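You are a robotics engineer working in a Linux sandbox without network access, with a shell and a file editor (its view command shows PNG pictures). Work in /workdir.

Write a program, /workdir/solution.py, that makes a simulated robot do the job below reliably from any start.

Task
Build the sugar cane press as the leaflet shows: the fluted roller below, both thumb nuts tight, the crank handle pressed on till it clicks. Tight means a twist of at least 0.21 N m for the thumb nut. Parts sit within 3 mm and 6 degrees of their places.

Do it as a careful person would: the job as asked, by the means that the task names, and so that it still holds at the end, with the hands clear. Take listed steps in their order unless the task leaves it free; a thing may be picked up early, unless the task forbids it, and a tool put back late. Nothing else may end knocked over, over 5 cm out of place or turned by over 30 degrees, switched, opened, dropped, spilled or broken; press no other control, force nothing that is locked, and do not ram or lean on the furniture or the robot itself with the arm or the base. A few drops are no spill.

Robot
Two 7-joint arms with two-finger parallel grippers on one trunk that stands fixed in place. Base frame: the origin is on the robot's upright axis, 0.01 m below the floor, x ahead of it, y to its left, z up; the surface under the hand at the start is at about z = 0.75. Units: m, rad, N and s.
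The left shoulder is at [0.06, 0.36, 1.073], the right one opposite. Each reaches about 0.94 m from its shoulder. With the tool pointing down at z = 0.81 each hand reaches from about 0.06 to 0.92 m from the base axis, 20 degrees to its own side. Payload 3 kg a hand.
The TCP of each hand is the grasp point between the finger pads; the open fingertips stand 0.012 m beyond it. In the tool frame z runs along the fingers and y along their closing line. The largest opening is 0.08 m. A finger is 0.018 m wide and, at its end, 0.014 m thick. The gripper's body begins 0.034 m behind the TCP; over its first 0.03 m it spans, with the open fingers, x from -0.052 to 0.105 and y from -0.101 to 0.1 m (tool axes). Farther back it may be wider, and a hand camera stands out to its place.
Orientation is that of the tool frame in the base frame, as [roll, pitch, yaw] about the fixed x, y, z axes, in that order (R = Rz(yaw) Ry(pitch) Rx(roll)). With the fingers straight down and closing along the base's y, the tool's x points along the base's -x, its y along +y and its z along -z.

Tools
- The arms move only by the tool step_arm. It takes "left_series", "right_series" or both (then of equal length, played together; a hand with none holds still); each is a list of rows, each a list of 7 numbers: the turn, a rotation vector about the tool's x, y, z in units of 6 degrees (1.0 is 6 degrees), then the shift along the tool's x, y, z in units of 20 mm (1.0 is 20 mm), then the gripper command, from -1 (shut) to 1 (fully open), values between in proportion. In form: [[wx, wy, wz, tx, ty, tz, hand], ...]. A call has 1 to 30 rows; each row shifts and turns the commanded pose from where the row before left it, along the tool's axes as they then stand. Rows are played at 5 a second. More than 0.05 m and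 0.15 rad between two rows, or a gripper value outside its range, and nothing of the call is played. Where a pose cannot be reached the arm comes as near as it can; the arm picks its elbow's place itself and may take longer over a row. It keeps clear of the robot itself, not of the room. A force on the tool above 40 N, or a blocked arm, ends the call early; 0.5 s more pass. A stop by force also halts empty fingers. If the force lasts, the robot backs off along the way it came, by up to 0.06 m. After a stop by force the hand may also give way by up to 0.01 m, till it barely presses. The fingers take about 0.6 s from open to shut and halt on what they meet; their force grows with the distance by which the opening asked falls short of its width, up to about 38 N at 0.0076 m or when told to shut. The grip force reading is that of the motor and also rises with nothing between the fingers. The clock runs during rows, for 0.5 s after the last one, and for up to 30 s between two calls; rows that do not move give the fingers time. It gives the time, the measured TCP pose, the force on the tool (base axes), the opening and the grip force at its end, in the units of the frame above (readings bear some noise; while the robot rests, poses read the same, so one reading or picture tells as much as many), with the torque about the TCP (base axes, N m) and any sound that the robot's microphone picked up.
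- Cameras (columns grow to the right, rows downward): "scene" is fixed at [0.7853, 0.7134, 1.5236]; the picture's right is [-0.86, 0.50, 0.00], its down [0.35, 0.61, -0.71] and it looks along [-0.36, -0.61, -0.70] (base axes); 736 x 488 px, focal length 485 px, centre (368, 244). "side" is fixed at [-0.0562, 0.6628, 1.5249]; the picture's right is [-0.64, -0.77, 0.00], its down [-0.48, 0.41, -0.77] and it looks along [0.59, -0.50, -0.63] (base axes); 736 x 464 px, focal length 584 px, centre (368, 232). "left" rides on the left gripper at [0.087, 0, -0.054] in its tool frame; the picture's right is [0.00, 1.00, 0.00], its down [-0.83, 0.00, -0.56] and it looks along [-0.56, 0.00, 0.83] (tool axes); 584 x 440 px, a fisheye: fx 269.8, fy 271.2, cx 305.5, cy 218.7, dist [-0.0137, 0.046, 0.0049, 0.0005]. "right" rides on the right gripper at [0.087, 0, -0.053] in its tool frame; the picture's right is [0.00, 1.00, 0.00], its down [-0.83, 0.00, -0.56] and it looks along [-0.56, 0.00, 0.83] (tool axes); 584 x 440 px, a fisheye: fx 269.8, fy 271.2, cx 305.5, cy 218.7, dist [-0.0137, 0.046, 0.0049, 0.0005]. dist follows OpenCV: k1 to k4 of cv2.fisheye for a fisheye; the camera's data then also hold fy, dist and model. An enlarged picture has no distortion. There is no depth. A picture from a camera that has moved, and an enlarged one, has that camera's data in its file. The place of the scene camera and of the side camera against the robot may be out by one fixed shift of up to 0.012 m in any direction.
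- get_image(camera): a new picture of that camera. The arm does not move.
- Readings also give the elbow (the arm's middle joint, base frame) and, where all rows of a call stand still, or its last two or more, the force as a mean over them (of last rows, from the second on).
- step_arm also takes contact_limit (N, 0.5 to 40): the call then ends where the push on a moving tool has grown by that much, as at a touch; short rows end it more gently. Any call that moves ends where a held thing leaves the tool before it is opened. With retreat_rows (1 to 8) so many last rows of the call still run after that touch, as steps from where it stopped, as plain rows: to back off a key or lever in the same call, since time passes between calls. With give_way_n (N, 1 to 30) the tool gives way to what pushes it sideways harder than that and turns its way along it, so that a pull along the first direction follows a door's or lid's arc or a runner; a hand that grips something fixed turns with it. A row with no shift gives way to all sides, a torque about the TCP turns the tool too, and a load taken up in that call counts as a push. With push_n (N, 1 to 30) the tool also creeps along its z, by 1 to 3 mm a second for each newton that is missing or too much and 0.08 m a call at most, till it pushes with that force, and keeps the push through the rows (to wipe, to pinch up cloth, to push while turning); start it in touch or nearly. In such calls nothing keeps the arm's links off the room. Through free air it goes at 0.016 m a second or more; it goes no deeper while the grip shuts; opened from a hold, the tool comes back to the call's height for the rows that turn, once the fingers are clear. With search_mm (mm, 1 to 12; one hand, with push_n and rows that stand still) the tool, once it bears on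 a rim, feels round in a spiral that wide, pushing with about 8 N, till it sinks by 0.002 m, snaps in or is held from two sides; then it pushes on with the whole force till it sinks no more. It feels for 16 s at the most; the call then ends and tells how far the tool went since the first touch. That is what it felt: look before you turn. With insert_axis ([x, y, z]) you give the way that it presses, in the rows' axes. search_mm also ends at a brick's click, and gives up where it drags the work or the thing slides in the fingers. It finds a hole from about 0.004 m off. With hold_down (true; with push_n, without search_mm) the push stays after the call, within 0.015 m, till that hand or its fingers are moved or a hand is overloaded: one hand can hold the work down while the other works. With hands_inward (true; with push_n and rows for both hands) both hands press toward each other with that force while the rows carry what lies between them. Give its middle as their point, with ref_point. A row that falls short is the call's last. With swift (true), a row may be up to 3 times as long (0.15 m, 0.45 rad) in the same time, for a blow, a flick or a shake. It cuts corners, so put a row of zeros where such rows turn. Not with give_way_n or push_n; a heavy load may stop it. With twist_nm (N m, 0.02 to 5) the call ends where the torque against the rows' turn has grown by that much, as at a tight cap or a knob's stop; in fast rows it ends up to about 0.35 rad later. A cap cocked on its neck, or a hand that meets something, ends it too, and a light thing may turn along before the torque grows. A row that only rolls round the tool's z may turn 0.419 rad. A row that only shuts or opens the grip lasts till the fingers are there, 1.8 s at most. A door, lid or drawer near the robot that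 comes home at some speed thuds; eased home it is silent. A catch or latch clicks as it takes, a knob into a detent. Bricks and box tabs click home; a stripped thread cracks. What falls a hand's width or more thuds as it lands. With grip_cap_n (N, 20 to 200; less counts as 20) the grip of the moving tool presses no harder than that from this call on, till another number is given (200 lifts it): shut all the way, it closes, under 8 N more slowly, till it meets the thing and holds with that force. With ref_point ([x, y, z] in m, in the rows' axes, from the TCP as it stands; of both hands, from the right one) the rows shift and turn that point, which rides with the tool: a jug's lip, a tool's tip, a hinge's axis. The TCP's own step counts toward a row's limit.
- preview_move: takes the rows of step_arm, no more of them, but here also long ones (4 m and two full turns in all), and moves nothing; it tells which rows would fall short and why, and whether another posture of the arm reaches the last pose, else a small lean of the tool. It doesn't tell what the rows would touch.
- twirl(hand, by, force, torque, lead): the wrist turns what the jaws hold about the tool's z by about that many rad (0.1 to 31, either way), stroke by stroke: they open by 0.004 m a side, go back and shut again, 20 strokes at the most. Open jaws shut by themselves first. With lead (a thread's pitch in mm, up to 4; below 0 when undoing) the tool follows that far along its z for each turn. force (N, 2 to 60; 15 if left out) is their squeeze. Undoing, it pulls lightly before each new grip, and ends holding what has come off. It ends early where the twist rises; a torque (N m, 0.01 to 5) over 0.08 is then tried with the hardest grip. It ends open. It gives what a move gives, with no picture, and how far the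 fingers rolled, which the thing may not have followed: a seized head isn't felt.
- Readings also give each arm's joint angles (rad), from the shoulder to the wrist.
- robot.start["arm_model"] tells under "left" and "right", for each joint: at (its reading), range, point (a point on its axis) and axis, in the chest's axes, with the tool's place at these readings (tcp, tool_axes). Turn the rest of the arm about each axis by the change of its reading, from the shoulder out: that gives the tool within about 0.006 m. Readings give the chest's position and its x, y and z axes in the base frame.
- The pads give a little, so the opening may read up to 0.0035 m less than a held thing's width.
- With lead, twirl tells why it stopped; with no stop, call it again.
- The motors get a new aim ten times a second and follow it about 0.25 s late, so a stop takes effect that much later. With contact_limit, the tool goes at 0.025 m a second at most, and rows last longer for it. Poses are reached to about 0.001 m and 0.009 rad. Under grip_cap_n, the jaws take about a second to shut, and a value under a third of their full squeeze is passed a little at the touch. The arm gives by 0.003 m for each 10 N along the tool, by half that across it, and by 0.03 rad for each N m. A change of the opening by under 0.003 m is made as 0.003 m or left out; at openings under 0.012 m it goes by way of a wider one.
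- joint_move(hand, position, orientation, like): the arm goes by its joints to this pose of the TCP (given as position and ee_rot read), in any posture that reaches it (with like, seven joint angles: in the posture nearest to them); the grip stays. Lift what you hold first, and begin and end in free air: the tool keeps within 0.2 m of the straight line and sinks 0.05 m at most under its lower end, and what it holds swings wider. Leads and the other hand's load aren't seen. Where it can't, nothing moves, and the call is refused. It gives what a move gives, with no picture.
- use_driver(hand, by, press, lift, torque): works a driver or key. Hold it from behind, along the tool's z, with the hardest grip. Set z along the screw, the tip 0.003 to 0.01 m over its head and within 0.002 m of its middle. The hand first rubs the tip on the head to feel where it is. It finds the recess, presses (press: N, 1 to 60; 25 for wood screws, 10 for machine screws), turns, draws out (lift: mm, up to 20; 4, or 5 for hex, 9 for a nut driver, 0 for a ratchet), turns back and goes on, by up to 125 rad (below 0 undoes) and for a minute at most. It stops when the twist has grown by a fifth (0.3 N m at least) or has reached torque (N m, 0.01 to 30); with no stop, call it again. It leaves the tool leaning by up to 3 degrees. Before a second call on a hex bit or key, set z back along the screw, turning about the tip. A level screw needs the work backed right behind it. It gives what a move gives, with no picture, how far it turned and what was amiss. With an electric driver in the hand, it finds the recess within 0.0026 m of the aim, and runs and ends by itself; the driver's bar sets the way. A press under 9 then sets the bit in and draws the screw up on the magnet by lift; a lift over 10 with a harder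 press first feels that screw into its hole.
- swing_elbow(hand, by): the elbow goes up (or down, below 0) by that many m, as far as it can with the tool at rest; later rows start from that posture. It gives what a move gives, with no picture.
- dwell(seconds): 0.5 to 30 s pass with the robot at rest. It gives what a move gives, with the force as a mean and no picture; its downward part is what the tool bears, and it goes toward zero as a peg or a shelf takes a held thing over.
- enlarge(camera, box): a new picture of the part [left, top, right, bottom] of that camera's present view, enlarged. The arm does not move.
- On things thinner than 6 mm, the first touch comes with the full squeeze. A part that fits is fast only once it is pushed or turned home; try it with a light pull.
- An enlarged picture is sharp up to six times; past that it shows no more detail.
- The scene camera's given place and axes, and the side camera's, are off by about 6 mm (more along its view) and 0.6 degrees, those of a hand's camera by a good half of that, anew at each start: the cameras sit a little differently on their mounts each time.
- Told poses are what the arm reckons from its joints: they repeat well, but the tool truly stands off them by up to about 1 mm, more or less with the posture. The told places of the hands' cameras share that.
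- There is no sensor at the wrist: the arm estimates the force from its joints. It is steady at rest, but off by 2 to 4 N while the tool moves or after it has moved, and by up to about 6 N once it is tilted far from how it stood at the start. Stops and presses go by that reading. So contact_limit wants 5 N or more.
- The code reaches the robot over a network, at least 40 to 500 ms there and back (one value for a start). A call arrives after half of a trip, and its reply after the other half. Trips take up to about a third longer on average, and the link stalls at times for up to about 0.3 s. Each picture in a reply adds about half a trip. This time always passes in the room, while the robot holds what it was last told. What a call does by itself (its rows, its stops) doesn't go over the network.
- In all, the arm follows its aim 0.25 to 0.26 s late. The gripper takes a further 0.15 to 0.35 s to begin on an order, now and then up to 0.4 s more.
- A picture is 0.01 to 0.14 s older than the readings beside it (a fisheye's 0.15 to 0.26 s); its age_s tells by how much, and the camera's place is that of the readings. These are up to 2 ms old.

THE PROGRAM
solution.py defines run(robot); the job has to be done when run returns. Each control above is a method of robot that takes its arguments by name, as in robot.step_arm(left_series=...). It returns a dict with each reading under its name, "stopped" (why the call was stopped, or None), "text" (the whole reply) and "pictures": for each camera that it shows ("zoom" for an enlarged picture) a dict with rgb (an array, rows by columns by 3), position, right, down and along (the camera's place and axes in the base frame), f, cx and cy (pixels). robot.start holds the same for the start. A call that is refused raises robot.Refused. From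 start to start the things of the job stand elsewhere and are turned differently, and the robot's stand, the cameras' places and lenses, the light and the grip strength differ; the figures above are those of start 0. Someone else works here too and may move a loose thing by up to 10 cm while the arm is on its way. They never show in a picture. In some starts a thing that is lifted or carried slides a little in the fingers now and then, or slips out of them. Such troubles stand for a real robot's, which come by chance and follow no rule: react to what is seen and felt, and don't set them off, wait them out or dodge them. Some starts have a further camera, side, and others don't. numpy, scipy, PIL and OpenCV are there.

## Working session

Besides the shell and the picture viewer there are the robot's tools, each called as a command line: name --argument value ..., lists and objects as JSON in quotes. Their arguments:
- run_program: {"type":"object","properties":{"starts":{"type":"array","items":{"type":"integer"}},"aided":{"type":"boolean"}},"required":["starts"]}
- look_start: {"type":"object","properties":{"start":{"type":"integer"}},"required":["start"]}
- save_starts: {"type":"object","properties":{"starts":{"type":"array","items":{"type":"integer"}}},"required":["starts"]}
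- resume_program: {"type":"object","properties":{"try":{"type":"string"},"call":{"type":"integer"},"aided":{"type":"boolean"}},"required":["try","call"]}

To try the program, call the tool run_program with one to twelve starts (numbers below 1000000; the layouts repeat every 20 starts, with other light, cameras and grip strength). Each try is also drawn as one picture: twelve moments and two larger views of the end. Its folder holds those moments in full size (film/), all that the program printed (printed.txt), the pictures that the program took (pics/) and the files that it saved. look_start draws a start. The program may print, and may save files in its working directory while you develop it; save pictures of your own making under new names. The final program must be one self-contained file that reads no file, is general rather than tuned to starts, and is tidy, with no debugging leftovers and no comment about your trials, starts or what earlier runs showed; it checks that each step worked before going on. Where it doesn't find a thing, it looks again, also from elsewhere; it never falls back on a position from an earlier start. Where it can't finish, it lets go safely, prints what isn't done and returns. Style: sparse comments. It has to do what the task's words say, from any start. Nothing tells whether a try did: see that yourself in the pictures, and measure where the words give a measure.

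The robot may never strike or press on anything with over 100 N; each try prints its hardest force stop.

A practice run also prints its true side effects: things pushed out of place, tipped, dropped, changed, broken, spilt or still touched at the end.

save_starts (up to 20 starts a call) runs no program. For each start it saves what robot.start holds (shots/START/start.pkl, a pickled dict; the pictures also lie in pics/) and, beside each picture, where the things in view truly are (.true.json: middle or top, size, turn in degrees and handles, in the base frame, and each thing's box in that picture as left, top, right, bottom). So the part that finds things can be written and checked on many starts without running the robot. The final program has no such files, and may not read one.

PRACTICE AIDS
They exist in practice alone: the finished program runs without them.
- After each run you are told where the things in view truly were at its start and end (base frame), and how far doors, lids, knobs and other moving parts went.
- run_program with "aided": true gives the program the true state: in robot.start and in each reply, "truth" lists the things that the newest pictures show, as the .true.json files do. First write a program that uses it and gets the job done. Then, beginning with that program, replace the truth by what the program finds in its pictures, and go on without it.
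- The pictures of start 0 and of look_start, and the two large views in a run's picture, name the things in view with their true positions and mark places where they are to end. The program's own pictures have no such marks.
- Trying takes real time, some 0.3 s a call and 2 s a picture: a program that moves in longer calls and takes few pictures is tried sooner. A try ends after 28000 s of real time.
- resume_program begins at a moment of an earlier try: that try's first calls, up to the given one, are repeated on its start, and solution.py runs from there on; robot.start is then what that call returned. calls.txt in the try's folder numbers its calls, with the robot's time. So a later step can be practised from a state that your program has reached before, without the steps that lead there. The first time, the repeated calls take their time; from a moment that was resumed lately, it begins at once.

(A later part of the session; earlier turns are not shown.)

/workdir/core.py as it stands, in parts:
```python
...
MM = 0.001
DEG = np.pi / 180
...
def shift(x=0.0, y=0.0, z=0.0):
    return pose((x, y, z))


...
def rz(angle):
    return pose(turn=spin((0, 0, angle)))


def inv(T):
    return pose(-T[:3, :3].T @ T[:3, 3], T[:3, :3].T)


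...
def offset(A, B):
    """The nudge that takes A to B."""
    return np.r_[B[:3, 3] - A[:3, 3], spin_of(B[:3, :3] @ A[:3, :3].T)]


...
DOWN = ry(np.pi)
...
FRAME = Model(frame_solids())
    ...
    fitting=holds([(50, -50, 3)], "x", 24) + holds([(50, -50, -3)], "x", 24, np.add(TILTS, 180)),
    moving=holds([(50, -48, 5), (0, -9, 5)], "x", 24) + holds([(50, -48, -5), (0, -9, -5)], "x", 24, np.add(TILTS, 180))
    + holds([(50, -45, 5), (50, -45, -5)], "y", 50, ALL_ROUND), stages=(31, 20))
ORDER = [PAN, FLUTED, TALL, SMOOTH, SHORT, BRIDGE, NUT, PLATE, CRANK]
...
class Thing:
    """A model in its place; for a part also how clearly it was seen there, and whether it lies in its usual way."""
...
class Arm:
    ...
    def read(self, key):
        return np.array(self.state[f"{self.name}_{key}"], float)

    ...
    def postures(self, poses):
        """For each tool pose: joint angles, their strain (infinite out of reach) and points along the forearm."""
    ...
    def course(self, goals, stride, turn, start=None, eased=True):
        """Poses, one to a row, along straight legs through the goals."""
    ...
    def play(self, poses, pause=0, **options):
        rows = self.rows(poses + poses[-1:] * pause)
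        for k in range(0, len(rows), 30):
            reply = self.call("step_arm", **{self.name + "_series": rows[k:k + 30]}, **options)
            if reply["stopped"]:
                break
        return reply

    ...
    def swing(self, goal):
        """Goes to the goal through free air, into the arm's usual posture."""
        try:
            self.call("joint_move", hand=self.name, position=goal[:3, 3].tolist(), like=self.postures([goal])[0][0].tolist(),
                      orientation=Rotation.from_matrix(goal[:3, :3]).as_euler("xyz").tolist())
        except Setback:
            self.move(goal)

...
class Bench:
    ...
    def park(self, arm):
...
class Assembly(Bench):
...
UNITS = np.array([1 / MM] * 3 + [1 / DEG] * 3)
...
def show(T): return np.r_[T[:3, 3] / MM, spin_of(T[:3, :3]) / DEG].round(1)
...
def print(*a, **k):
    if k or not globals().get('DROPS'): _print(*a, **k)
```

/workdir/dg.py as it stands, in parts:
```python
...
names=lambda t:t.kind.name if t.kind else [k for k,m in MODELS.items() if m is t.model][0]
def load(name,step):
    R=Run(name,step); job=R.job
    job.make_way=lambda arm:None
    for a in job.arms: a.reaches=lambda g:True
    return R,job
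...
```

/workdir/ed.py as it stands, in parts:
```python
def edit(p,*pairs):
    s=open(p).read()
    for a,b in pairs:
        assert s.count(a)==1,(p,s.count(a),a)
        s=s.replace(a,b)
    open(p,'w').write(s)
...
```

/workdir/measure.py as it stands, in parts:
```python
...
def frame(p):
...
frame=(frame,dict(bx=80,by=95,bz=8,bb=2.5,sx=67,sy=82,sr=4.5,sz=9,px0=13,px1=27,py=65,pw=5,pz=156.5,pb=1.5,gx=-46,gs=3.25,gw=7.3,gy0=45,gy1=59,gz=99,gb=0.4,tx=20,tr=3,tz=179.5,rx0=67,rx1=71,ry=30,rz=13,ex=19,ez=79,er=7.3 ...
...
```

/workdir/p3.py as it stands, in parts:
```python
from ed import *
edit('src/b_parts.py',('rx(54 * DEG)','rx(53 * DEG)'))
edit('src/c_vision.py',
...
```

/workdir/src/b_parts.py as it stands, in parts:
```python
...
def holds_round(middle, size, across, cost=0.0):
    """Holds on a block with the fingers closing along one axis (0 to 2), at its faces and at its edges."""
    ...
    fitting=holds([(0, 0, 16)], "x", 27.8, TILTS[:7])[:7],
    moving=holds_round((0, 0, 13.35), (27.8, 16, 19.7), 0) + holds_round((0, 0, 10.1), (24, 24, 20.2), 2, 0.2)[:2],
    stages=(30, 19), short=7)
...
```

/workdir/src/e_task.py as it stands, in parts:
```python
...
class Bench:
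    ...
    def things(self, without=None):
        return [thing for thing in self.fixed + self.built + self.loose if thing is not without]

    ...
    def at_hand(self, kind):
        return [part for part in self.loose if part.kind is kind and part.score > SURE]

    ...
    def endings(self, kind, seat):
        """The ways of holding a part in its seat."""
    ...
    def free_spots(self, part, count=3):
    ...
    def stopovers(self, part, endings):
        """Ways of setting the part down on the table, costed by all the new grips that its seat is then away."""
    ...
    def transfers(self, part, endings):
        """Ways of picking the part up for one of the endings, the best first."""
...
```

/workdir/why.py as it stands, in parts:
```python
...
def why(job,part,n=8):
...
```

```bash
cd /workdir && cat src/x_dev.py src/x_run.py mk.py final.py t16.py why.py ed.py lay.py; ls runs | tail -30
```

```text
# ---- dev
import pickle, time, traceback, os, base64
np.set_printoptions(precision=2, suppress=True, linewidth=220)
UNITS = np.array([1 / MM] * 3 + [1 / DEG] * 3)
DEV = dict(calls=0, snaps=0, log=None, truth={}, t=0)
def note(*a):
    if DEV['log']: print("%4d" % DEV['calls'], *a, file=DEV['log'], flush=True)
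def show(T): return np.r_[T[:3, 3] / MM, spin_of(T[:3, :3]) / DEG].round(1)
def snap(tag, view, *things):
    if not DEV['log']: return
    im = cv2.resize(np.ascontiguousarray(view.picture['rgb'][..., ::-1]), None, fx=1.5, fy=1.5, interpolation=cv2.INTER_CUBIC)
    for t, c in zip(things, [(0, 255, 0), (255, 255, 0)] * 9):
        o = Outline(t.model, t.T, view, [x for x in things if x is not t], 5000)
        if len(o.points):
            for u, v in o.placed(t.T)[1]: cv2.circle(im, (int(round((u + .5) * 1.5 - .5)), int(round((v + .5) * 1.5 - .5))), 1, c, -1)
    DEV['snaps'] += 1
    cv2.imwrite("s%04d_%s.jpg" % (view.call, tag), im[::-1, ::-1], [1, 85])
class Spy:
    def __init__(self, robot): self.robot, self.start, self.Refused = robot, robot.start, robot.Refused
    def __getattr__(self, name):
        def f(**k):
            DEV['calls'] += 1
            try: r = getattr(self.robot, name)(**k)
            except self.Refused as e: note("REFUSED", name, e); raise
            if r.get('stopped') and 'as much as was asked' not in r['stopped']: note("STOP", name, r['stopped'])
            if name == 'preview_move' and 'fall short' in r['text']: note("PREVIEW", r['text'][:300].replace('\n', ' | '))
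            for key in r:
                if 'sound' in key or 'hear' in key: note("SOUND", key, r[key])
            if 'truth' in r and DEV.get('lost') and name == 'enlarge':
                what, F = DEV.pop('lost'); DEV['calls'] += 1
                seen = [t for x in (r['truth'], self.robot.get_image(camera='scene')['truth']) for t in (sum(x.values(), []) if isinstance(x, dict) else x)]
                for c, t in {tuple((carry(inv(F), t['centre']) / MM).round().astype(int).tolist()): t for t in seen if t['name'] == what}.items():
                    note("TRUE", what, c, ((np.array(t['foot_top_z']) - F[2, 3]) / MM).round(), round(t['yaw'] - heading(F) / DEG), 'tilt', t.get('tilt'))
            DEV['t'] = r.get('time_s', DEV['t'])
            for h in ('left', 'right'):
                if h + '_elbow' in r and abs(r[h + '_elbow'][1]) > DEV.get(h, 0.5) + 0.02: DEV[h] = abs(r[h + '_elbow'][1]); note("ELBOW", h, r[h + '_elbow'])
            return r
        return f
MODELS = dict(FRAME=FRAME, LEAFLET=LEAFLET, ROLLER_REST=ROLLER_REST, PLATE_REST=PLATE_REST, SURROUNDINGS=SURROUNDINGS)
def dump(job, step):
    if not DEV['log']: return
    pack = lambda L: [(ORDER.index(t.kind) if t.kind else [k for k, m in MODELS.items() if m is t.model][0], t.T, t.score, t.usual) for t in L]
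    start = job.arms[0].robot.start
    slim = {k: v for k, v in start.items() if k not in ('pictures', 'text', 'truth')}
    slim['pictures'] = {h: dict(start['pictures'][h], rgb=start['pictures'][h]['rgb'].shape) for h in ('left', 'right')}
    pickle.dump(dict(step=step, calls=DEV['calls'], start=slim, table=job.table, fixed=pack(job.fixed), built=pack(job.built), loose=pack(job.loose),
                     arms=[(a.mount, a.frame, a.opening) for a in job.arms]), open('state%02d.pkl' % step, 'wb'))
def restore(robot, d):
    now = robot.start
    for p in d['start']['pictures'].values(): p['rgb'] = np.zeros(p['rgb'], np.uint8)
    robot.start = d['start']; job = Assembly(robot)
    job.arms[0].state.update(now)
    un = lambda L: [Thing(ORDER[k].model, T, ORDER[k], s, f if isinstance(f, bool) else f == 0) if isinstance(k, int) else Thing(MODELS[k], T, None, s, f) for k, T, s, f in L]
    job.table, job.fixed, job.built, job.loose = d['table'], un(d['fixed']), un(d['built']), un(d['loose']); job.frame = job.fixed[0]
    for a, (m, f, o) in zip(job.arms, d['arms']): a.mount, a.frame, a.opening = m, f, o
    DEV['calls'] = d['calls']
    if hasattr(robot, 'robot'): job.arms[0].call('dwell', seconds=0.5)
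    return job

def chaos(transfer, route):
    drops = DEV.get('drops', {})
    if DEV.get('step') in drops and not transfer.stopover:
        lo, hi = drops.pop(DEV['step']); arm = transfer.arm
        poses = arm.course(route, 0.03, 0.14, eased=False); k = min(int(DEV['rng'].uniform(lo, hi)), len(poses) - 2)
        rows = arm.rows(poses[:k]); arm.opening = min(arm.width + (0.03 if transfer.part.kind is PAN else 0.012), 0.08)
        for r in rows[-4:]: r[6] = arm.opening / 0.04 - 1
        for i in range(-len(rows) // 30 * 30, 0, 30): arm.call("step_arm", **{arm.name + "_series": rows[i:i + 30 or None]})
        lost = Thing(transfer.part.model, transfer.T, transfer.part.kind)
        note("CHAOS", k, len(poses), show(inv(arm.frame) @ transfer.T)); DEV['lost'] = (lost.kind.name, arm.frame); DEV['job'].carried = None
        raise Dropped("test drop", lost)
class Dropped(Setback): pass
_print = print
def print(*a, **k):
    if k or not globals().get('DROPS'): _print(*a, **k)
def run(robot):
    DEV.update(log=open('log.txt', 'w'), calls=0, drops=dict(DROPS), rng=np.random.default_rng(int(robot.start['left_position'][0] * 1e4)))
    robot = Spy(robot); t0 = time.time()
    try:
        if STATE:
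            d = pickle.loads(base64.b64decode(STATE)); job = restore(robot, d); first = d['step']
        else:
            job = Assembly(robot); job.survey(); first = 0
        DEV['job'] = job
        steps = [(kind, seat) for kind in ORDER for seat in kind.seats]
        for n in range(first, LAST):
            DEV['step'] = n; dump(job, n); note("STEP", n, steps[n][0].name, DEV['t'], round(time.time() - t0))
            try: job.install(*steps[n])
            except Setback as e:
                note("FAILED", n, e)
                if not DROPS or n in (2, 3, 7) or job.carried: raise
                job.built.append(Thing(steps[n][0].model, shift(2.0), steps[n][0]))
        dump(job, LAST)
        for a in job.arms: job.park(a)
        note('DONE', DEV['t'], round(time.time() - t0))
    except Exception as e:
        traceback.print_exc(file=DEV['log']); print('EXC', e)
    DEV['log'].close()
import os,sys,base64,pickle
# mk.py LAST [run_dir step]
src=''.join(open('src/'+f).read() for f in ('a_geom.py','b_parts.py','c_vision.py','d_arm.py','e_task.py','x_dev.py'))
open('core.py','w').write(src)
st=''
if len(sys.argv)>2:
    b=open('runs/%s/state%02d.pkl'%(sys.argv[2],int(sys.argv[3])),'rb').read(); st=base64.b64encode(b).decode(); print('resume at call',pickle.loads(b)['calls'])
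open('solution.py','w').write(src+'STATE=%r\nLAST=%s\nDROPS=%s\n'%(st,sys.argv[1],os.environ.get('DROPS','{}'))+open('src/x_run.py').read())
import re
src=''.join(open('src/'+f).read() for f in ('a_geom.py','b_parts.py','c_vision.py','d_arm.py','e_task.py'))
src=''.join(l for l in src.splitlines(True) if not l.rstrip().endswith('#dev'))
src=re.sub(r'\n+(# -{20})',r'\n\n\n\1',src).rstrip()+'\n'
open('solution.py','w').write(src); print(len(src.splitlines()))
from dg import *
import lay
R,job=load(sys.argv[1],int(sys.argv[2])); job.trace=[]
def search(*a): raise Setback("in sight")
job.search=search
def pick(t): job.trace.append(t); job.loose.remove(t.part); print(t.arm.name,t.part.kind.name,t.away,t.opening,*((t.arm.split(T) * np.r_[UNITS, 1 / DEG]).round() for T in (t.grasp,t.goal@t.hold.G)))
def put(t,goal): t.part.T=goal; job.loose.append(t.part)
job.pick,job.put_down,job.hand_over=pick,put,lambda t:job.trace.append(t.onward)
STEPS=[(k,s) for k in ORDER for s in k.seats]
print(lay.step(job,*STEPS[len(job.built)]))
from lay import *
def prep(s,kind,near):
    job=make(s); F=job.frame.T
    part=min((p for p in job.loose if p.kind is kind),key=lambda p:np.linalg.norm(carry(inv(F),p.middle)[:2]-np.array(near)*MM))
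    for k in ORDER[:ORDER.index(kind)]:
        job.loose=[p for p in job.loose if p.kind is not k]; job.built+=[Thing(k.model,F@seat,k) for seat in k.seats]
    return job,part
def why(job,part,n=8):
    rows=[]; kind=part.kind
    P=[(h,part.T@S@h.G) for h in kind.moving+kind.fitting for S in kind.symmetries]
    P=[(h,T) for h,T in P if T[2,2]<-0.55 and abs(T[2,1])<0.55]
    E=job.effort([T for h,T in P]); names=lambda t:t.kind.name[:5] if t.kind else [k for k,m in MODELS.items() if m is t.model][0][:5]
    for (h,T),e in zip(P,E.T):
        pts=carry(T,np.vstack([HAND_BODY,finger_points(h.wide)]))
        d=min([(t.distance(pts,0.02),names(t)) for t in job.things(part)]+[(pts[:,2].min()-job.table+0.002,'table')])
        rows.append((round(d[0]/MM,1),d[1],e.round(1).tolist(),h.width,(job.arms[0].split(T)[3:]/DEG).round().tolist(),(h.G[:3,3]/MM).round().tolist()))
    rows.sort(key=lambda r:-r[0])
    for r in rows[:4]: print('  any',*r)
    for r in [r for r in rows if min(r[2])<99][:n]: print('  ok ',*r)
if __name__=='__main__':
  for a in ((8,NUT,(4,-112)),(16,TALL,(140,32)),(18,NUT,(156,-40)),(15,CRANK,(0,0))):
    job,part=prep(*a); print(a[0],show(part.T)); why(job,part,5)
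def edit(p,*pairs):
    s=open(p).read()
    for a,b in pairs:
        assert s.count(a)==1,(p,s.count(a),a)
        s=s.replace(a,b)
    open(p,'w').write(s)
def block(p,start,end,new):
    s=open(p).read(); assert s.count(start)==1,(s.count(start),start)
    i=s.index(start); j=s.index(end,i+len(start)) if end else len(s)
    open(p,'w').write(s[:i]+new+s[j:])
# layouts from truth, for offline planning
import sys,types,glob
from core import *
import core
from tr import truth
def frames():
    if os.path.exists('frames.pkl'): return pickle.load(open('frames.pkl','rb'))
    out={}
    for s in range(20):
        st,T=truth(s)
        f=sorted(glob.glob(f'runs/01[079]_start{s}/state00.pkl'))
        if f: d=pickle.load(open(f[-1],'rb')); out[s]=(d['fixed'][0][1],d['fixed'][1][1],d['loose']); continue
        z=np.median([t['foot_top_z'][0] for t in T])
        F=find_frame([View(st['pictures'][c],np.zeros(6)) for c in ('scene','side') if c in st['pictures']],z)
        print(s,F and (show(F.T),F.score),len(T))
        if not F: continue
        F=levelled(F.T); F[2,3]=z; L=F@shift(0.29); loose=[]
        for t in T:
            c=np.array(t['centre'])
            if 'leaflet' in t['name'] and 'cane' in t['name']: L=shift(c[0],c[1],z)@rz((t['yaw']+90)*DEG)
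            for i,k in enumerate(ORDER):
                if k.name==t['name']:
                    yaw=t['yaw'] if k is CRANK else (t['yaw']+90)%180-90 if k in (FLUTED,SMOOTH) else t['yaw']+90
                    P=rz(yaw*DEG)@k.faces[0][0]; m=carry(P,k.model.middle); loose.append((i,shift(c[0]-m[0],c[1]-m[1],z)@P,0.9,0))
        out[s]=(F,L,loose)
    pickle.dump(out,open('frames.pkl','wb')); return out
def make(s):
    F,L,loose=frames()[s]; st,_=truth(s)
    job=Assembly(types.SimpleNamespace(start=st)); job.frame=Thing(FRAME,F); job.table=F[2,3]
    job.loose=[Thing(ORDER[k].model,T,ORDER[k],sc,True) for k,T,sc,f in loose]
    job.fixed=[job.frame,Thing(LEAFLET,L),Thing(SURROUNDINGS,F)]+[Thing(p.kind.rest,p.T) for p in job.loose if p.kind.rest]
    job.make_way=lambda arm:None
    for a in job.arms: a.reaches=lambda g:True; a.frame=F
    job.trace=[]
    def search(*a): raise Setback("in sight")
    job.search=search
    def pick(t): job.trace.append(t); job.loose.remove(t.part)
    def put(t,goal): t.part.T=goal; job.loose.append(t.part)
    job.pick,job.put_down,job.hand_over=pick,put,lambda t:job.trace.append(t.onward)
    return job
def step(job,kind,seat):
    job.trace.clear(); t0=time.time()
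    goals=[job.frame.T@seat@ry(r*DEG) for r in ((0,20,-20,180,160,200) if kind is CRANK else (0,))]
    try: job.fetch(kind,seat); r=''
    except Setback as e: r='-' if 'in sight' in str(e) else 'FAIL'
    job.built.append(Thing(kind.model,goals[0],kind))
    return kind.name[:2]+':'+r+'>'.join('%s%s%.1f'%(t.arm.name[0].upper(),'(%s)'%t.part.kind.name[:2]*t.stopover,t.cost) for t in job.trace)+(' %ds'%(time.time()-t0) if time.time()-t0>8 else '')
if __name__=='__main__':
    for s in map(int,sys.argv[1:]):
        if s not in frames(): continue
        job=make(s); print(s,*[step(job,k,seat) for k in ORDER for seat in k.seats],flush=True)
030_start120
030_start121
030_start123
030_start124
030_start127
030_start128
030_start133
030_start135
030_start136
030_start138
031_start140
031_start142
031_start144
031_start146
031_start148
031_start150
031_start152
031_start154
031_start156
031_start158
032_start161
032_start163
032_start165
032_start167
032_start169
032_start171
032_start173
032_start175
032_start177
032_start179
```

```bash
cd /workdir && cat dg.py lg.sh sumc.py; ls runs/032_start177 runs/032_start179 runs/032_start163 | grep -v jpg | head -100
```

```text
from offv import *
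from why import why
names=lambda t:t.kind.name if t.kind else [k for k,m in MODELS.items() if m is t.model][0]
def load(name,step):
    R=Run(name,step); job=R.job
    job.make_way=lambda arm:None
    for a in job.arms: a.reaches=lambda g:True
    return R,job
def listing(job):
    for t in job.things(): print('  ',names(t),show(t.T),round(t.score,2))
def survey_views(R,close=False):
    log=[l.split() for l in open(R.d+'/log.txt')]; out=[]
    for w in log:
        if len(w)>2 and w[1]=='calibrated':
            cs=sorted(R.files)
            out+=[R.view(c,w[2],0.08) for c in ([c for c in cs if c<=int(w[0])][-4:] if close else [c for c in cs if c>int(w[0])][:4])]
    return out
RUNS=[os.path.basename(os.path.dirname(f)) for f in sorted(glob.glob('runs/0*/state00.pkl')) if int(f[5:8])>=17]
# lg.sh run start from to
grep -E "STEP|plan|SLID|SETBACK|CHAOS|TRUE|FAILED|guess|found|gone|ELBOW|PREVIEW|REFUSED|handover|hung|DONE|STOP step${5:+|$5}" runs/$1_start$2/log.txt | awk -v a=$3 -v b=$4 '$1>=a && $1<=b' | grep -v 'test drop' | sed -E 's/ +/ /g; s/000000000+[0-9]//' | cut -c1-140
import sys,glob,re
for d in sorted(glob.glob('runs/%s_*'%sys.argv[1])):
    out=[]; cur=None
    for l in open(d+'/log.txt'):
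        w=l.split()
        if len(w)<2: continue
        if w[1]=='STEP': cur=dict(n=w[3][:5],c=int(w[0]),s=0,f='',d=0); out.append(cur)
        if cur:
            if w[0].isdigit(): cur['e']=int(w[0])
            if w[1]=='SETBACK' and 'test drop' not in l: cur['s']+=1
            if w[1]=='CHAOS': cur['d']+=1
            if w[1]=='FAILED': cur['f']='FAIL'
    print(d[-3:],*['%s@%d+%d%s%s'%(c['n'],c['c'],c['e']-c['c'],'/s%d'%c['s'] if c['s'] else '',c['f']) for c in out if c['s'] or c['f'] or c['e']-c['c']>125],'drops',sum(c['d'] for c in out))
runs/032_start163:
calls.txt
film
film.png
log.txt
pics
printed.txt
solution.py
state00.pkl
state01.pkl
state02.pkl
state03.pkl
state04.pkl
state05.pkl
state06.pkl
state07.pkl
state08.pkl
state09.pkl
state10.pkl
state1002.pkl
state1021.pkl
state1040.pkl
state1059.pkl
state11.pkl
state12.pkl
state240.pkl
state258.pkl
state276.pkl
state294.pkl

runs/032_start177:
calls.txt
film
film.png
log.txt
pics
printed.txt
solution.py
state00.pkl
state01.pkl
state02.pkl
state03.pkl
state04.pkl
state05.pkl
state06.pkl
state07.pkl
state08.pkl
state09.pkl
state10.pkl
state11.pkl
state12.pkl
state804.pkl
state823.pkl
state842.pkl

runs/032_start179:
calls.txt
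film
film.png
log.txt
pics
printed.txt
solution.py
state00.pkl
state01.pkl
state02.pkl
state03.pkl
state04.pkl
state05.pkl
state06.pkl
state07.pkl
state08.pkl
state09.pkl
state10.pkl
state1039.pkl
state1079.pkl
state1098.pkl
state11.pkl
state12.pkl
state280.pkl
state299.pkl
```

```bash
cd /workdir && cat > t17.py <<'E'
from dg import *
R,job=load(sys.argv[1],int(sys.argv[2]))
STEPS=[(k,s) for k in ORDER for s in k.seats]
kind,seat=STEPS[len(job.built)]
F=job.frame.T
for t in job.things(): print('  ',names(t),show(inv(F)@t.T),round(t.score,2))
for p in job.at_hand(kind):
    print(kind.name,show(inv(F)@p.T)); why(job,p,6)
E
python3 t17.py 032_start177 804; python3 t17.py 032_start179 1039 | tail -14; python3 t17.py 032_start163 1002; bash lg.sh 032 177 690 860
```

```text
   FRAME [0. 0. 0. 0. 0. 0.] 0.85
   LEAFLET [302.1  75.6   0.    0.    0.    4. ] 1.0
   SURROUNDINGS [0. 0. 0. 0. 0. 0.] 1.0
   ROLLER_REST [  35.9 -277.5   31.1   -0.    -0.    17.2] 1.0
   ROLLER_REST [ -44.4 -302.    31.3    0.1    0.    17.3] 1.0
   PLATE_REST [  0.3 378.9   6.4  -0.1   0.4  28.2] 1.0
   juice pan [0. 0. 8. 0. 0. 0.] 1.0
   fluted roller [ 0.   0.  79.6  0.   0.   0. ] 1.0
   tall block [ 0. 65. 80.  0.  0.  0.] 1.0
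   tall block [  0. -65.  80.   0.   0.   0.] 1.0
   smooth roller [  0.    0.  132.6   0.    0.    0. ] 1.0
   short block [  0.  65. 133.   0.   0.   0.] 1.0
   short block [  0. -65. 133.   0.   0.   0.] 1.0
   top bridge [  0.    0.  157.3   0.    0.    0. ] 1.0
   thumb nut [ 20.   65.  165.3   0.    0.    0. ] 1.0
   crank handle [-197.1 -224.4   11.3    0.     0.    16.5] 0.81
   feed plate [  1.4 379.5   5.9   0.1  -0.2  28.1] 0.87
   thumb nut [-147.9  208.7   19.1  178.8    5.4   -1.1] 0.84
thumb nut [-147.9  208.7   19.1  178.8    5.4   -1.1]
  any 5.4 table [0.1, 0.6] 0.027800000000000002 [-1.0, 1.0, 0.0, 237.0] [0.0, 0.0, 4.0]
  any 5.4 table [0.1, 0.6] 0.027800000000000002 [-1.0, 1.0, 0.0, 57.0] [0.0, 0.0, 4.0]
  any 5.3 table [0.1, 0.6] 0.027800000000000002 [-1.0, 1.0, 0.0, 222.0] [0.0, 0.0, 4.0]
  any 5.3 table [0.1, 0.6] 0.027800000000000002 [-1.0, 1.0, 0.0, 42.0] [0.0, 0.0, 4.0]
  ok  5.4 table [0.1, 0.6] 0.027800000000000002 [-1.0, 1.0, 0.0, 237.0] [0.0, 0.0, 4.0]
  ok  5.4 table [0.1, 0.6] 0.027800000000000002 [-1.0, 1.0, 0.0, 57.0] [0.0, 0.0, 4.0]
  ok  5.3 table [0.1, 0.6] 0.027800000000000002 [-1.0, 1.0, 0.0, 222.0] [0.0, 0.0, 4.0]
  ok  5.3 table [0.1, 0.6] 0.027800000000000002 [-1.0, 1.0, 0.0, 42.0] [0.0, 0.0, 4.0]
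  ok  5.2 table [0.5, 0.6] 0.027800000000000002 [-1.0, 1.0, 0.0, 252.0] [0.0, 0.0, 4.0]
  ok  5.2 table [0.1, 0.8] 0.027800000000000002 [-1.0, 1.0, 0.0, 72.0] [0.0, 0.0, 4.0]
   crank handle [-172.  -309.    10.9    0.1    0.1    8. ] 0.72
   feed plate [103.9 282.5   3.8  -0.1  -0.1 164.3] 0.81
   thumb nut [ -46.1 -216.9   18.4 -144.  -105.4    2.6] 0.83
thumb nut [ -46.1 -216.9   18.4 -144.  -105.4    2.6]
  any 3.5 table [0.6, 0.1] 0.027800000000000002 [0.0, 2.0, 0.0, -77.0] [0.0, 0.0, 4.0]
  any 3.5 table [0.6, 0.4] 0.027800000000000002 [0.0, 2.0, 0.0, 103.0] [0.0, 0.0, 4.0]
  any 1.5 table [0.4, 0.9] 0.027800000000000002 [-17.0, -2.0, -0.0, 104.0] [0.0, 0.0, 4.0]
  any 1.5 table [inf, 0.1] 0.027800000000000002 [-17.0, -2.0, -0.0, -76.0] [0.0, 0.0, 4.0]
  ok  3.5 table [0.6, 0.1] 0.027800000000000002 [0.0, 2.0, 0.0, -77.0] [0.0, 0.0, 4.0]
  ok  3.5 table [0.6, 0.4] 0.027800000000000002 [0.0, 2.0, 0.0, 103.0] [0.0, 0.0, 4.0]
  ok  1.5 table [0.4, 0.9] 0.027800000000000002 [-17.0, -2.0, -0.0, 104.0] [0.0, 0.0, 4.0]
  ok  1.5 table [inf, 0.1] 0.027800000000000002 [-17.0, -2.0, -0.0, -76.0] [0.0, 0.0, 4.0]
  ok  1.3 table [0.2, inf] 0.027800000000000002 [18.0, 6.0, 0.0, -77.0] [0.0, 0.0, 4.0]
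  ok  1.3 table [0.2, inf] 0.027800000000000002 [18.0, 6.0, 0.0, 103.0] [0.0, 0.0, 4.0]
   FRAME [0. 0. 0. 0. 0. 0.] 0.85
   LEAFLET [ 294.  -136.     0.     0.     0.    -0.8] 1.0
   SURROUNDINGS [0. 0. 0. 0. 0. 0.] 1.0
   ROLLER_REST [  40.1 -257.    31.4   -0.1   -0.     0.8] 1.0
   ROLLER_REST [ 124.3 -255.4   31.3    0.    -0.  -179.1] 1.0
   PLATE_REST [ 76.9 415.4   6.4  -0.2   0.  166.4] 1.0
   juice pan [0. 0. 8. 0. 0. 0.] 1.0
   fluted roller [1450.6  330.7 -743.1    0.     0.     4.1] 1.0
   tall block [ 0. 65. 80.  0.  0.  0.] 1.0
   tall block [  0. -65.  80.   0.   0.   0.] 1.0
   smooth roller [  0.    0.  132.6   0.    0.    0. ] 1.0
   short block [  0.  65. 133.   0.   0.   0.] 1.0
   short block [  0. -65. 133.   0.   0.   0.] 1.0
   top bridge [  0.    0.  157.3   0.    0.    0. ] 1.0
   thumb nut [ 20.   65.  165.3   0.    0.    0. ] 1.0
   thumb nut [-20.  -65.  165.3   0.    0.    0. ] 1.0
   feed plate [-46.   0.  56.   0.   0.   0.] 1.0
   crank handle [ -56.  -207.8   12.4    0.5    0.8  -15.3] 0.85
crank handle [ -56.  -207.8   12.4    0.5    0.8  -15.3]
  any 6.7 table [0.5, inf] 0.024 [1.0, 1.0, 0.0, 71.0] [0.0, -9.0, 5.0]
  any 6.7 table [0.5, inf] 0.024 [1.0, 1.0, 0.0, -109.0] [0.0, -9.0, 5.0]
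  any 5.8 table [0.4, inf] 0.024 [-6.0, 3.0, 0.0, 71.0] [0.0, -9.0, 5.0]
  any 5.8 table [1.1, inf] 0.024 [-6.0, 3.0, 0.0, -109.0] [0.0, -9.0, 5.0]
  ok  6.7 table [0.5, inf] 0.024 [1.0, 1.0, 0.0, 71.0] [0.0, -9.0, 5.0]
  ok  6.7 table [0.5, inf] 0.024 [1.0, 1.0, 0.0, -109.0] [0.0, -9.0, 5.0]
  ok  5.8 table [0.4, inf] 0.024 [-6.0, 3.0, 0.0, 71.0] [0.0, -9.0, 5.0]
  ok  5.8 table [1.1, inf] 0.024 [-6.0, 3.0, 0.0, -109.0] [0.0, -9.0, 5.0]
  ok  5.7 table [0.5, inf] 0.024 [7.0, -2.0, 0.0, 71.0] [0.0, -9.0, 5.0]
  ok  5.7 table [0.5, inf] 0.024 [7.0, -2.0, 0.0, -109.0] [0.0, -9.0, 5.0]
 695 guess thumb nut 0.85 [-148.2 208.8 19.8 151.8 94.9 -1.5]
 704 found thumb nut [-147.9 208.7 19.1 178.8 5.4 -1.1] 0.84
 704 SETBACK the thumb nut can't be taken as it seems to lie
 714 guess thumb nut 0.8 [-148.1 208.7 19.7 179.2 7.1 -1.7]
 723 found thumb nut [-148.2 208.4 19.4 -131. -123.1 -0. ] 0.74
 723 SETBACK the thumb nut can't be taken as it seems to lie
 733 guess thumb nut 0.71 [-148.2 208.6 19.5 21.6 -177.9 0.1]
 742 found thumb nut [-148.1 208.6 19.7 134.5 119. -0.6] 0.67
 742 SETBACK the thumb nut can't be taken as it seems to lie
 742 FAILED 9 the thumb nut can't be taken as it seems to lie
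 742 STEP 10 feed plate 2023.6 2650
 742 plan right cost 0.72 width 0.005 [553. 259. 840. 0. -0. 0. 112.] [ 467. -114. 890. 0. -0. 0. 84.]
 753 CHAOS 10 41 [-70.4 277.1 13.4 0.4 -0.3 28.1]
 760 TRUE feed plate (-89, 299, 2) [1. 6.] -62 tilt 90
 766 guess feed plate 0.98 [-132.6 275.5 4.6 -21.3 88.6 22.8]
 775 found feed plate [-132.6 275.4 3.6 -21.7 88.1 22.3] 0.89
 775 plan right cost 1.30 width 0.0115 [456. 188. 749. 0. 0. 0. 202.] [520. 151. 934. 45. -0. 0. 90.]
 794 handover 0.87 [ 0.59 -0.12 0.76 0. 0.01 0.07]
 819 STEP 11 crank handle 2237.2 2919
 819 plan left cost 0.39 width 0.024 [ 352. -361. 749. 0. 0. 0. -80.] [ 548. -268. 817. -0. 0. 0. -96.]
 820 PREVIEW left hand would fall short: row 6, 7 (row 6: the arm is stretched; short by 0.031 m and 0.035 rad; another posture of the arm r
 821 plan left stop cost 2.19 width 0.05 [ 351. -356. 751. 0. 0. 0. 10.] [ 397. -322. 751. 0. -0. 0. 24.]
 837 plan left cost 0.31 width 0.024 [ 399. -326. 749. -0. -0. -0. -66.] [ 548. -268. 817. -0. 0. 0. -96.]
 838 PREVIEW left hand would fall short: row 7, 8 (row 7: the arm is stretched; short by 0.018 m and 0.052 rad; another posture of the arm r
 839 plan right cost 1.02 width 0.024 [ 399. -326. 749. 20. 9. 0. 114.] [ 548. -268. 817. 22. -2. 0. 84.]
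 840 SETBACK the left hand didn't arrive (out of reach)
 841 plan left cost 0.31 width 0.024 [ 399. -326. 749. -0. -0. -0. -66.] [ 548. -268. 817. -0. 0. 0. -96.]
 842 PREVIEW left hand would fall short: row 7, 8 (row 7: the arm is stretched; short by 0.02 m and 0.07 rad; another posture of the arm rea
 843 plan right cost 1.02 width 0.024 [ 399. -326. 749. 20. 9. 0. 114.] [ 548. -268. 817. 22. -2. 0. 84.]
 844 SETBACK the left hand didn't arrive (out of reach)
 845 plan left cost 0.31 width 0.024 [ 399. -326. 749. -0. -0. -0. -66.] [ 548. -268. 817. -0. 0. 0. -96.]
 846 PREVIEW left hand would fall short: row 7, 8 (row 7: the arm is stretched; short by 0.02 m and 0.07 rad; another posture of the arm rea
 847 plan right cost 1.02 width 0.024 [ 399. -326. 749. 20. 9. 0. 114.] [ 548. -268. 817. 22. -2. 0. 84.]
 848 SETBACK the left hand didn't arrive (out of reach)
 849 plan left cost 0.31 width 0.024 [ 399. -326. 749. -0. -0. -0. -66.] [ 548. -268. 817. -0. 0. 0. -96.]
 850 PREVIEW left hand would fall short: row 7, 8 (row 7: the arm is stretched; short by 0.02 m and 0.07 rad; another posture of the arm rea
 851 plan right cost 1.02 width 0.024 [ 399. -326. 749. 20. 9. 0. 114.] [ 548. -268. 817. 22. -2. 0. 84.]
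 852 SETBACK the left hand didn't arrive (out of reach)
 853 plan left cost 0.31 width 0.024 [ 399. -326. 749. -0. -0. -0. -66.] [ 548. -268. 817. -0. 0. 0. -96.]
 854 PREVIEW left hand would fall short: row 7, 8 (row 7: the arm is stretched; short by 0.02 m and 0.07 rad; another posture of the arm rea
 855 plan right cost 1.02 width 0.024 [ 399. -326. 749. 20. 9. 0. 114.] [ 548. -268. 817. 22. -2. 0. 84.]
 856 SETBACK the left hand didn't arrive (out of reach)
 856 FAILED 11 the left hand didn't arrive (out of reach)
```

```bash
cd /workdir && python3 - <<'E'
from ed import *
edit('src/b_parts.py',("holds_round((0, 0, 13.35), (27.8, 16, 19.7), 0)","holds_round((0, 0, 11.35), (27.8, 15, 23.7), 0)"))
E
python3 mk.py 12; python3 t16.py 032_start177 804; python3 t16.py 032_start179 1039; python3 t16.py 032_start179 1079;  python3 t16.py 032_start163 1002
cat > t18.py <<'E'
from dg import *
R,job=load(sys.argv[1],int(sys.argv[2]))
STEPS=[(k,s) for k in ORDER for s in k.seats]
kind,seat=STEPS[len(job.built)]
p=job.at_hand(kind)[0]
E=job.endings(kind,seat); print(len(E)); print(list(job.free_spots(p)))
S=job.stopovers(p,E); print(len(S), len(set(id(s.hold) for s in S)), set(tuple((s.hold.G[:3,3]/MM).round()) for s in S))
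print(len(list(job.transfers(p,S))))
E
python3 t18.py 032_start163 1002; bash lg.sh 032 163 860 910
```

```text
left thumb nut [0. 0. 1.] 0.043800000000000006 [ 385.  101.  751.   44.  -28.    0. -123.] [396. 112. 753. -36.   4.   0. -96.]
left thumb nut [0. 0. 1.] 0.043800000000000006 [394.  95. 753.  54.  -6.   0. -96.] [ 395.  255.  755.   13.   34.    0. -201.]
right thumb nut [0. 0. 1.] 0.043800000000000006 [391. 256. 750.  -0.  -0.  -0. -21.] [ 486. -181.  916.    0.   -0.    0.   84.]
th:L(th)6.3>L(th)3.3>R0.4 12s
left thumb nut [0. 0. 1.] 0.043800000000000006 [ 440. -332.  758.    0.    2.    0.  -77.] [ 326. -317.  760.   -0.   -0.   -0.  -89.]
left thumb nut [0. 0. 1.] 0.043800000000000006 [ 330. -315.  757.  -19.   31.    0. -149.] [ 381.  125.  758.   28.  -46.    0. -149.]
right thumb nut [0. 0. 1.] 0.043800000000000006 [396. 134. 758. -19.  31.   0. 211.] [412. 267. 759. -26. -47.  -0. 151.]
right thumb nut [0. 0. 1.] 0.043800000000000006 [416. 265. 755.   0.   0.   0. 151.] [ 464. -180.  921.    0.    0.    0.   91.]
th:L(th)8.5>L(th)6.2>R(th)3.2>R0.4 18s
left thumb nut [0. 0. 1.] 0.043800000000000006 [ 438. -328.  756.    0.    1.    0.  -73.] [ 328. -313.  757.   -0.   -0.   -0. -119.]
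left thumb nut [0. 0. 1.] 0.043800000000000006 [ 329. -314.  757.  -26.   25.    0. -134.] [ 381.  125.  758.   28.  -46.    0. -149.]
right thumb nut [0. 0. 1.] 0.043800000000000006 [396. 134. 758. -19.  31.   0. 211.] [412. 267. 759. -26. -47.  -0. 151.]
right thumb nut [0. 0. 1.] 0.043800000000000006 [416. 265. 755.   0.   0.   0. 151.] [ 464. -180.  921.    0.    0.    0.   91.]
th:L(th)8.4>L(th)6.2>R(th)3.2>R0.4 17s
cr:FAIL 8s
74
[array([ 0.38, -0.02,  0.74]), array([0.51, 0.04, 0.74]), array([0.42, 0.14, 0.74])]
624 104 {(np.float64(0.0), np.float64(-9.0), np.float64(-5.0)), (np.float64(50.0), np.float64(-48.0), np.float64(5.0)), (np.float64(50.0), np.float64(-48.0), np.float64(-5.0)), (np.float64(0.0), np.float64(-9.0), np.float64(5.0)), (np.float64(50.0), np.float64(-45.0), np.float64(5.0)), (np.float64(50.0), np.float64(-45.0), np.float64(-5.0))}
0
 868 STEP 11 crank handle 2255.1 3224
 868 plan right cost 0.75 width 0.024 [ 444. -642. 758. -0. 0. 0. 50.] [ 569. -375. 826. 0. -0. 0. 86.]
 882 CHAOS 15 22 [ -49.9 -175.2 38.8 -0.1 0. -0.1]
 887 TRUE crank handle (-42, -248, 12) [-1. 24.] -16 tilt 90
 893 guess crank handle 0.81 [ -56.2 -207.9 12.5 -0.6 2.1 -15.2]
 902 found crank handle [ -56. -207.8 12.4 0.5 0.8 -15.3] 0.85
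 902 SETBACK the crank handle can't be taken as it seems to lie
```

```bash
cd /workdir && sed -n 835,846p runs/032_start177/calls.txt | cut -c1-420; grep -n "PREVIEW" runs/032_start177/log.txt | cut -c1-420 | head -5; bash lg.sh 032 165 880 935; sed -n 920,924p runs/032_start165/calls.txt | cut -c1-420
```

```text
835 2276.6 s step_arm
836 2278.5 s step_arm
837 2280.4 s step_arm
838 2284.3 s preview_move
839 2284.7 s preview_move
840 2286.9 s step_arm
841 2288.3 s step_arm
842 2292.2 s preview_move
843 2292.6 s preview_move
844 2293.9 s step_arm
845 2295.1 s step_arm
846 2299.0 s preview_move
314: 820 PREVIEW left hand would fall short: row 6, 7 (row 6: the arm is stretched; short by 0.031 m and 0.035 rad; another posture of the arm reaches the last pose)
323: 838 PREVIEW left hand would fall short: row 7, 8 (row 7: the arm is stretched; short by 0.018 m and 0.052 rad; another posture of the arm reaches the last pose)
327: 842 PREVIEW left hand would fall short: row 7, 8 (row 7: the arm is stretched; short by 0.02 m and 0.07 rad; another posture of the arm reaches the last pose)
331: 846 PREVIEW left hand would fall short: row 7, 8 (row 7: the arm is stretched; short by 0.02 m and 0.07 rad; another posture of the arm reaches the last pose)
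335: 850 PREVIEW left hand would fall short: row 7, 8 (row 7: the arm is stretched; short by 0.02 m and 0.07 rad; another posture of the arm reaches the last pose)
 893 STEP 11 crank handle 2344.8 3044
 893 plan left stop cost 2.58 width 0.024 [ 345. -407. 761. -14. -0. -0. -88.] [ 276. -288. 762. 1. 14. 0. -183.]
 909 plan left cost 0.30 width 0.024 [ 274. -288. 760. 0. 0. 0. -183.] [ 540. -197. 827. -0. 0. 0. -93.]
 920 CHAOS 6 24 [-118.3 -167.2 26.7 0.1 -0.4 -67.7]
 922 SETBACK the left hand didn't arrive (out of reach)
 924 SETBACK the left hand didn't arrive (out of reach)
 926 SETBACK the left hand didn't arrive (out of reach)
 928 SETBACK the left hand didn't arrive (out of reach)
 928 FAILED 11 the left hand didn't arrive (out of reach)
920 2404.1 s step_arm
921 2406.4 s step_arm
922 2407.3 s step_arm
923 2408.3 s step_arm
924 2409.3 s step_arm
```

```bash
cd /workdir && python3 - <<'E'
from ed import *
edit('src/b_parts.py',("(50, -48, 5), (0, -9, 5)]","(50, -48, 5), (0, -7, 5)]"),("(0, -9, -5)]","(0, -7, -5)]"))
E
python3 mk.py 12; python3 - <<'E'
import pickle
d=pickle.load(open('/workdir/runs/032_start177/state11.pkl','rb')); print(d['table'],d['fixed'][0][1].round(3))
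d=pickle.load(open('/workdir/runs/032_start165/state11.pkl','rb')); print(d['table'],d['fixed'][0][1].round(3))
E
cat core.py > solution.py; cat >> solution.py <<'E'
def run(robot):
    job=Assembly(robot); R,L=job.arms; job.table=0.735; job.frame=Thing(FRAME,shift(0.51,-0.118,0.735))
    job.park(R)
    for yaw in (24,-66,-150):
        G=shift(0.397,-0.322,0.82)@rz(yaw*DEG)@DOWN
        L.swing(shift(0.38,0.0,1.1)@rz(yaw*DEG)@DOWN)
        for T in (shift(0.36,-0.15,0.98)@rz(yaw*DEG)@DOWN, shift(z=0.08)@G, shift(z=0.17)@G, shift(z=0.27)@G):
            r=L.play(L.course([T],0.04,0.14),pause=1)
            print(yaw,T[:3,3],offset(T,L.T)*UNITS,L.read('joint angles'),L.read('elbow'),L.postures([T])[:2]); print('   ',r['text'][:330].replace('\n','|'))
E
```

```text
0.7343086069269308 [[ 0.995  0.104  0.     0.513]
 [-0.104  0.995  0.    -0.119]
 [ 0.     0.     1.     0.734]
 [ 0.     0.     0.     1.   ]]
0.7446685540116356 [[ 0.999  0.054  0.     0.498]
 [-0.054  0.999  0.    -0.049]
 [ 0.     0.     1.     0.745]
 [ 0.     0.     0.     1.   ]]
```

run_program --starts '[177]' --aided true

```text
start 177: the program ran to its end; ended at 36 s after 16 calls; force stops 0; side effects: none; picture: runs/033_start177/film.png
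truly, at the start (base frame, m): juice pan middle [0.426, 0.341, 0.749], turned 106.0 degrees; fluted roller middle [0.441, -0.432, 0.766], turned -175.0 degrees; smooth roller middle [0.52, -0.398, 0.766], turned -172.0 degrees; tall block middle [0.672, -0.055, 0.761], turned -146.0 degrees; short block middle [0.558, -0.261, 0.746], turned 29.0 degrees; tall block middle [0.61, 0.085, 0.761], turned 128.0 degrees; short block middle [0.562, 0.019, 0.746], turned -86.0 degrees; top bridge middle [0.38, 0.055, 0.748], turned 94.0 degrees; feed plate middle [0.553, 0.259, 0.791], turned -68.0 degrees; thumb nut middle [0.628, -0.284, 0.745], turned -154.0 degrees; thumb nut middle [0.364, -0.065, 0.745], turned -104.0 degrees; crank handle middle [0.325, -0.352, 0.747], turned 10.0 degrees; plate rest middle [0.553, 0.259, 0.747], turned -68.0 degrees; roller rest middle [0.479, -0.407, 0.741], turned -79.0 degrees; cane press leaflet middle [0.822, -0.075, 0.867], turned -92.0 degrees
truly, at the end (base frame, m): juice pan middle [0.426, 0.341, 0.749], turned 106.0 degrees; fluted roller middle [0.441, -0.432, 0.766], turned -175.0 degrees; smooth roller middle [0.52, -0.398, 0.766], turned -172.0 degrees; tall block middle [0.672, -0.055, 0.761], turned -146.0 degrees; short block middle [0.558, -0.261, 0.746], turned 29.0 degrees; tall block middle [0.61, 0.085, 0.761], turned 128.0 degrees; short block middle [0.562, 0.019, 0.746], turned -86.0 degrees; top bridge middle [0.38, 0.055, 0.748], turned 94.0 degrees; feed plate middle [0.553, 0.259, 0.791], turned -68.0 degrees; thumb nut middle [0.628, -0.284, 0.745], turned -154.0 degrees; thumb nut middle [0.364, -0.065, 0.745], turned -104.0 degrees; crank handle middle [0.325, -0.352, 0.747], turned 10.0 degrees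; roller rest middle [0.479, -0.407, 0.741], turned -79.0 degrees
ray([0.02]))
    time_s: 24.2|left_position: [0.397, -0.3222, 0.9731]|left_ee_rot: [3.141, 0.0, 1.991]|left_wrist_force: [0.0, 1.4, -0.8]|left_moment: [-0.09, 0.11, 0.08]|left_width: 0.0801|left_finger_force: 0.1|left_joint angles: [1.019, 0.803, 0.147, 1.124, -0.112, 1.222, 0.01]|left_elbow: [0.198, 0.1119, 1.2342]|left hand out of reach, appro
-150 [ 0.36 -0.15  0.98] [-0.1  -0.4  -0.3  -0.14  0.05 -0.09] [ 0.9   0.23  0.15  2.02 -0.04  0.9  -1.55] [0.15 0.23 1.36] (array([[ 1.04,  0.23,  0.  ,  2.02, -0.  ,  0.9 , -1.58]]), array([0.]))
    time_s: 30.3|left_position: [0.3599, -0.1504, 0.9797]|left_ee_rot: [3.14, 0.002, 0.522]|left_wrist_force: [-0.5, 0.6, -0.7]|left_moment: [0.02, 0.01, -0.05]|left_width: 0.0801|left_finger_force: 0.1|left_joint angles: [0.897, 0.232, 0.148, 2.016, -0.042, 0.895, -1.552]|left_elbow: [0.1451, 0.2331, 1.3621]|right_position: [0.3799
-150 [ 0.4  -0.32  0.9 ] [ 1.9   0.5  -0.1  -0.03  0.12  0.42] [ 1.03  0.88  0.12  1.18 -0.1   1.09 -1.46] [0.2  0.1  1.21] (array([[ 1.11,  0.87,  0.  ,  1.19, -0.  ,  1.08, -1.51]]), array([0.]))
    time_s: 32.9|left_position: [0.3989, -0.3215, 0.8999]|left_ee_rot: [-3.141, 0.002, 0.531]|left_wrist_force: [-0.2, -1.0, 1.2]|left_moment: [0.01, 0.02, 0.0]|left_width: 0.0801|left_finger_force: 0.1|left_joint angles: [1.031, 0.876, 0.12, 1.183, -0.103, 1.087, -1.456]|left_elbow: [0.2028, 0.102, 1.2122]|right_position: [0.3799, 
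-150 [ 0.4  -0.32  0.99] [ -0.1    0.   -19.     0.24   0.    -0.09] [ 1.03  0.81  0.13  1.12 -0.1   1.23 -1.46] [0.2  0.11 1.23] (array([[ 1.11,  0.79,  0.  ,  1.1 , -0.  ,  1.26, -1.51]]), array([0.]))
    time_s: 34.6|left_position: [0.3969, -0.322, 0.971]|left_ee_rot: [-3.138, -0.002, 0.522]|left_wrist_force: [0.1, -0.6, -0.2]|left_moment: [0.04, 0.11, 0.0]|left_width: 0.0801|left_finger_force: 0.1|left_joint angles: [1.028, 0.806, 0.134, 1.119, -0.105, 1.227, -1.461]|left_elbow: [0.1979, 0.1099, 1.2322]|left hand out of reach, 
-150 [ 0.4  -0.32  1.09] [  -0.1    -0.1  -118.9     0.24    0.     -0.09] [ 1.03  0.81  0.13  1.12 -0.1   1.23 -1.46] [0.2  0.11 1.23] (array([[ 1.11,  0.81,  0.  ,  0.81, -0.  ,  1.53, -1.51]]), array([0.02]))
    time_s: 35.7|left_position: [0.3969, -0.3221, 0.9711]|left_ee_rot: [-3.138, -0.002, 0.522]|left_wrist_force: [0.1, -0.1, -0.6]|left_moment: [-0.01, 0.06, 0.0]|left_width: 0.0801|left_finger_force: 0.1|left_joint angles: [1.028, 0.806, 0.134, 1.119, -0.105, 1.227, -1.461]|left_elbow: [0.1981, 0.11, 1.2331]|left hand out of reach,
```

```bash
cd /workdir && sed -i "s/print(yaw,T\[:3,3\].*/print(yaw,T[:3,3],offset(T,L.T)*UNITS,[l for l in r['text'].split('\\\\n') if 'reach' in l])/; s/for yaw in (24,-66,-150):/for yaw,P in ((24,None),(24,(0.38,-0.46,1.33)),(24,(0.25,-0.58,1.205)),(24,(0.3,-0.56,1.3))):\n        if P: R.swing(shift(*P)@DOWN); print('R',R.T[:3,3],R.read('elbow'),R.read('joint angles'))/" solution.py; tail -12 solution.py
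```

```text
def print(*a, **k):
    if k or not globals().get('DROPS'): _print(*a, **k)
def run(robot):
    job=Assembly(robot); R,L=job.arms; job.table=0.735; job.frame=Thing(FRAME,shift(0.51,-0.118,0.735))
    job.park(R)
    for yaw,P in ((24,None),(24,(0.38,-0.46,1.33)),(24,(0.25,-0.58,1.205)),(24,(0.3,-0.56,1.3))):
        if P: R.swing(shift(*P)@DOWN); print('R',R.T[:3,3],R.read('elbow'),R.read('joint angles'))
        G=shift(0.397,-0.322,0.82)@rz(yaw*DEG)@DOWN
        L.swing(shift(0.38,0.0,1.1)@rz(yaw*DEG)@DOWN)
        for T in (shift(0.36,-0.15,0.98)@rz(yaw*DEG)@DOWN, shift(z=0.08)@G, shift(z=0.17)@G, shift(z=0.27)@G):
            r=L.play(L.course([T],0.04,0.14),pause=1)
            print(yaw,T[:3,3],offset(T,L.T)*UNITS,[l for l in r['text'].split('\n') if 'reach' in l])
```

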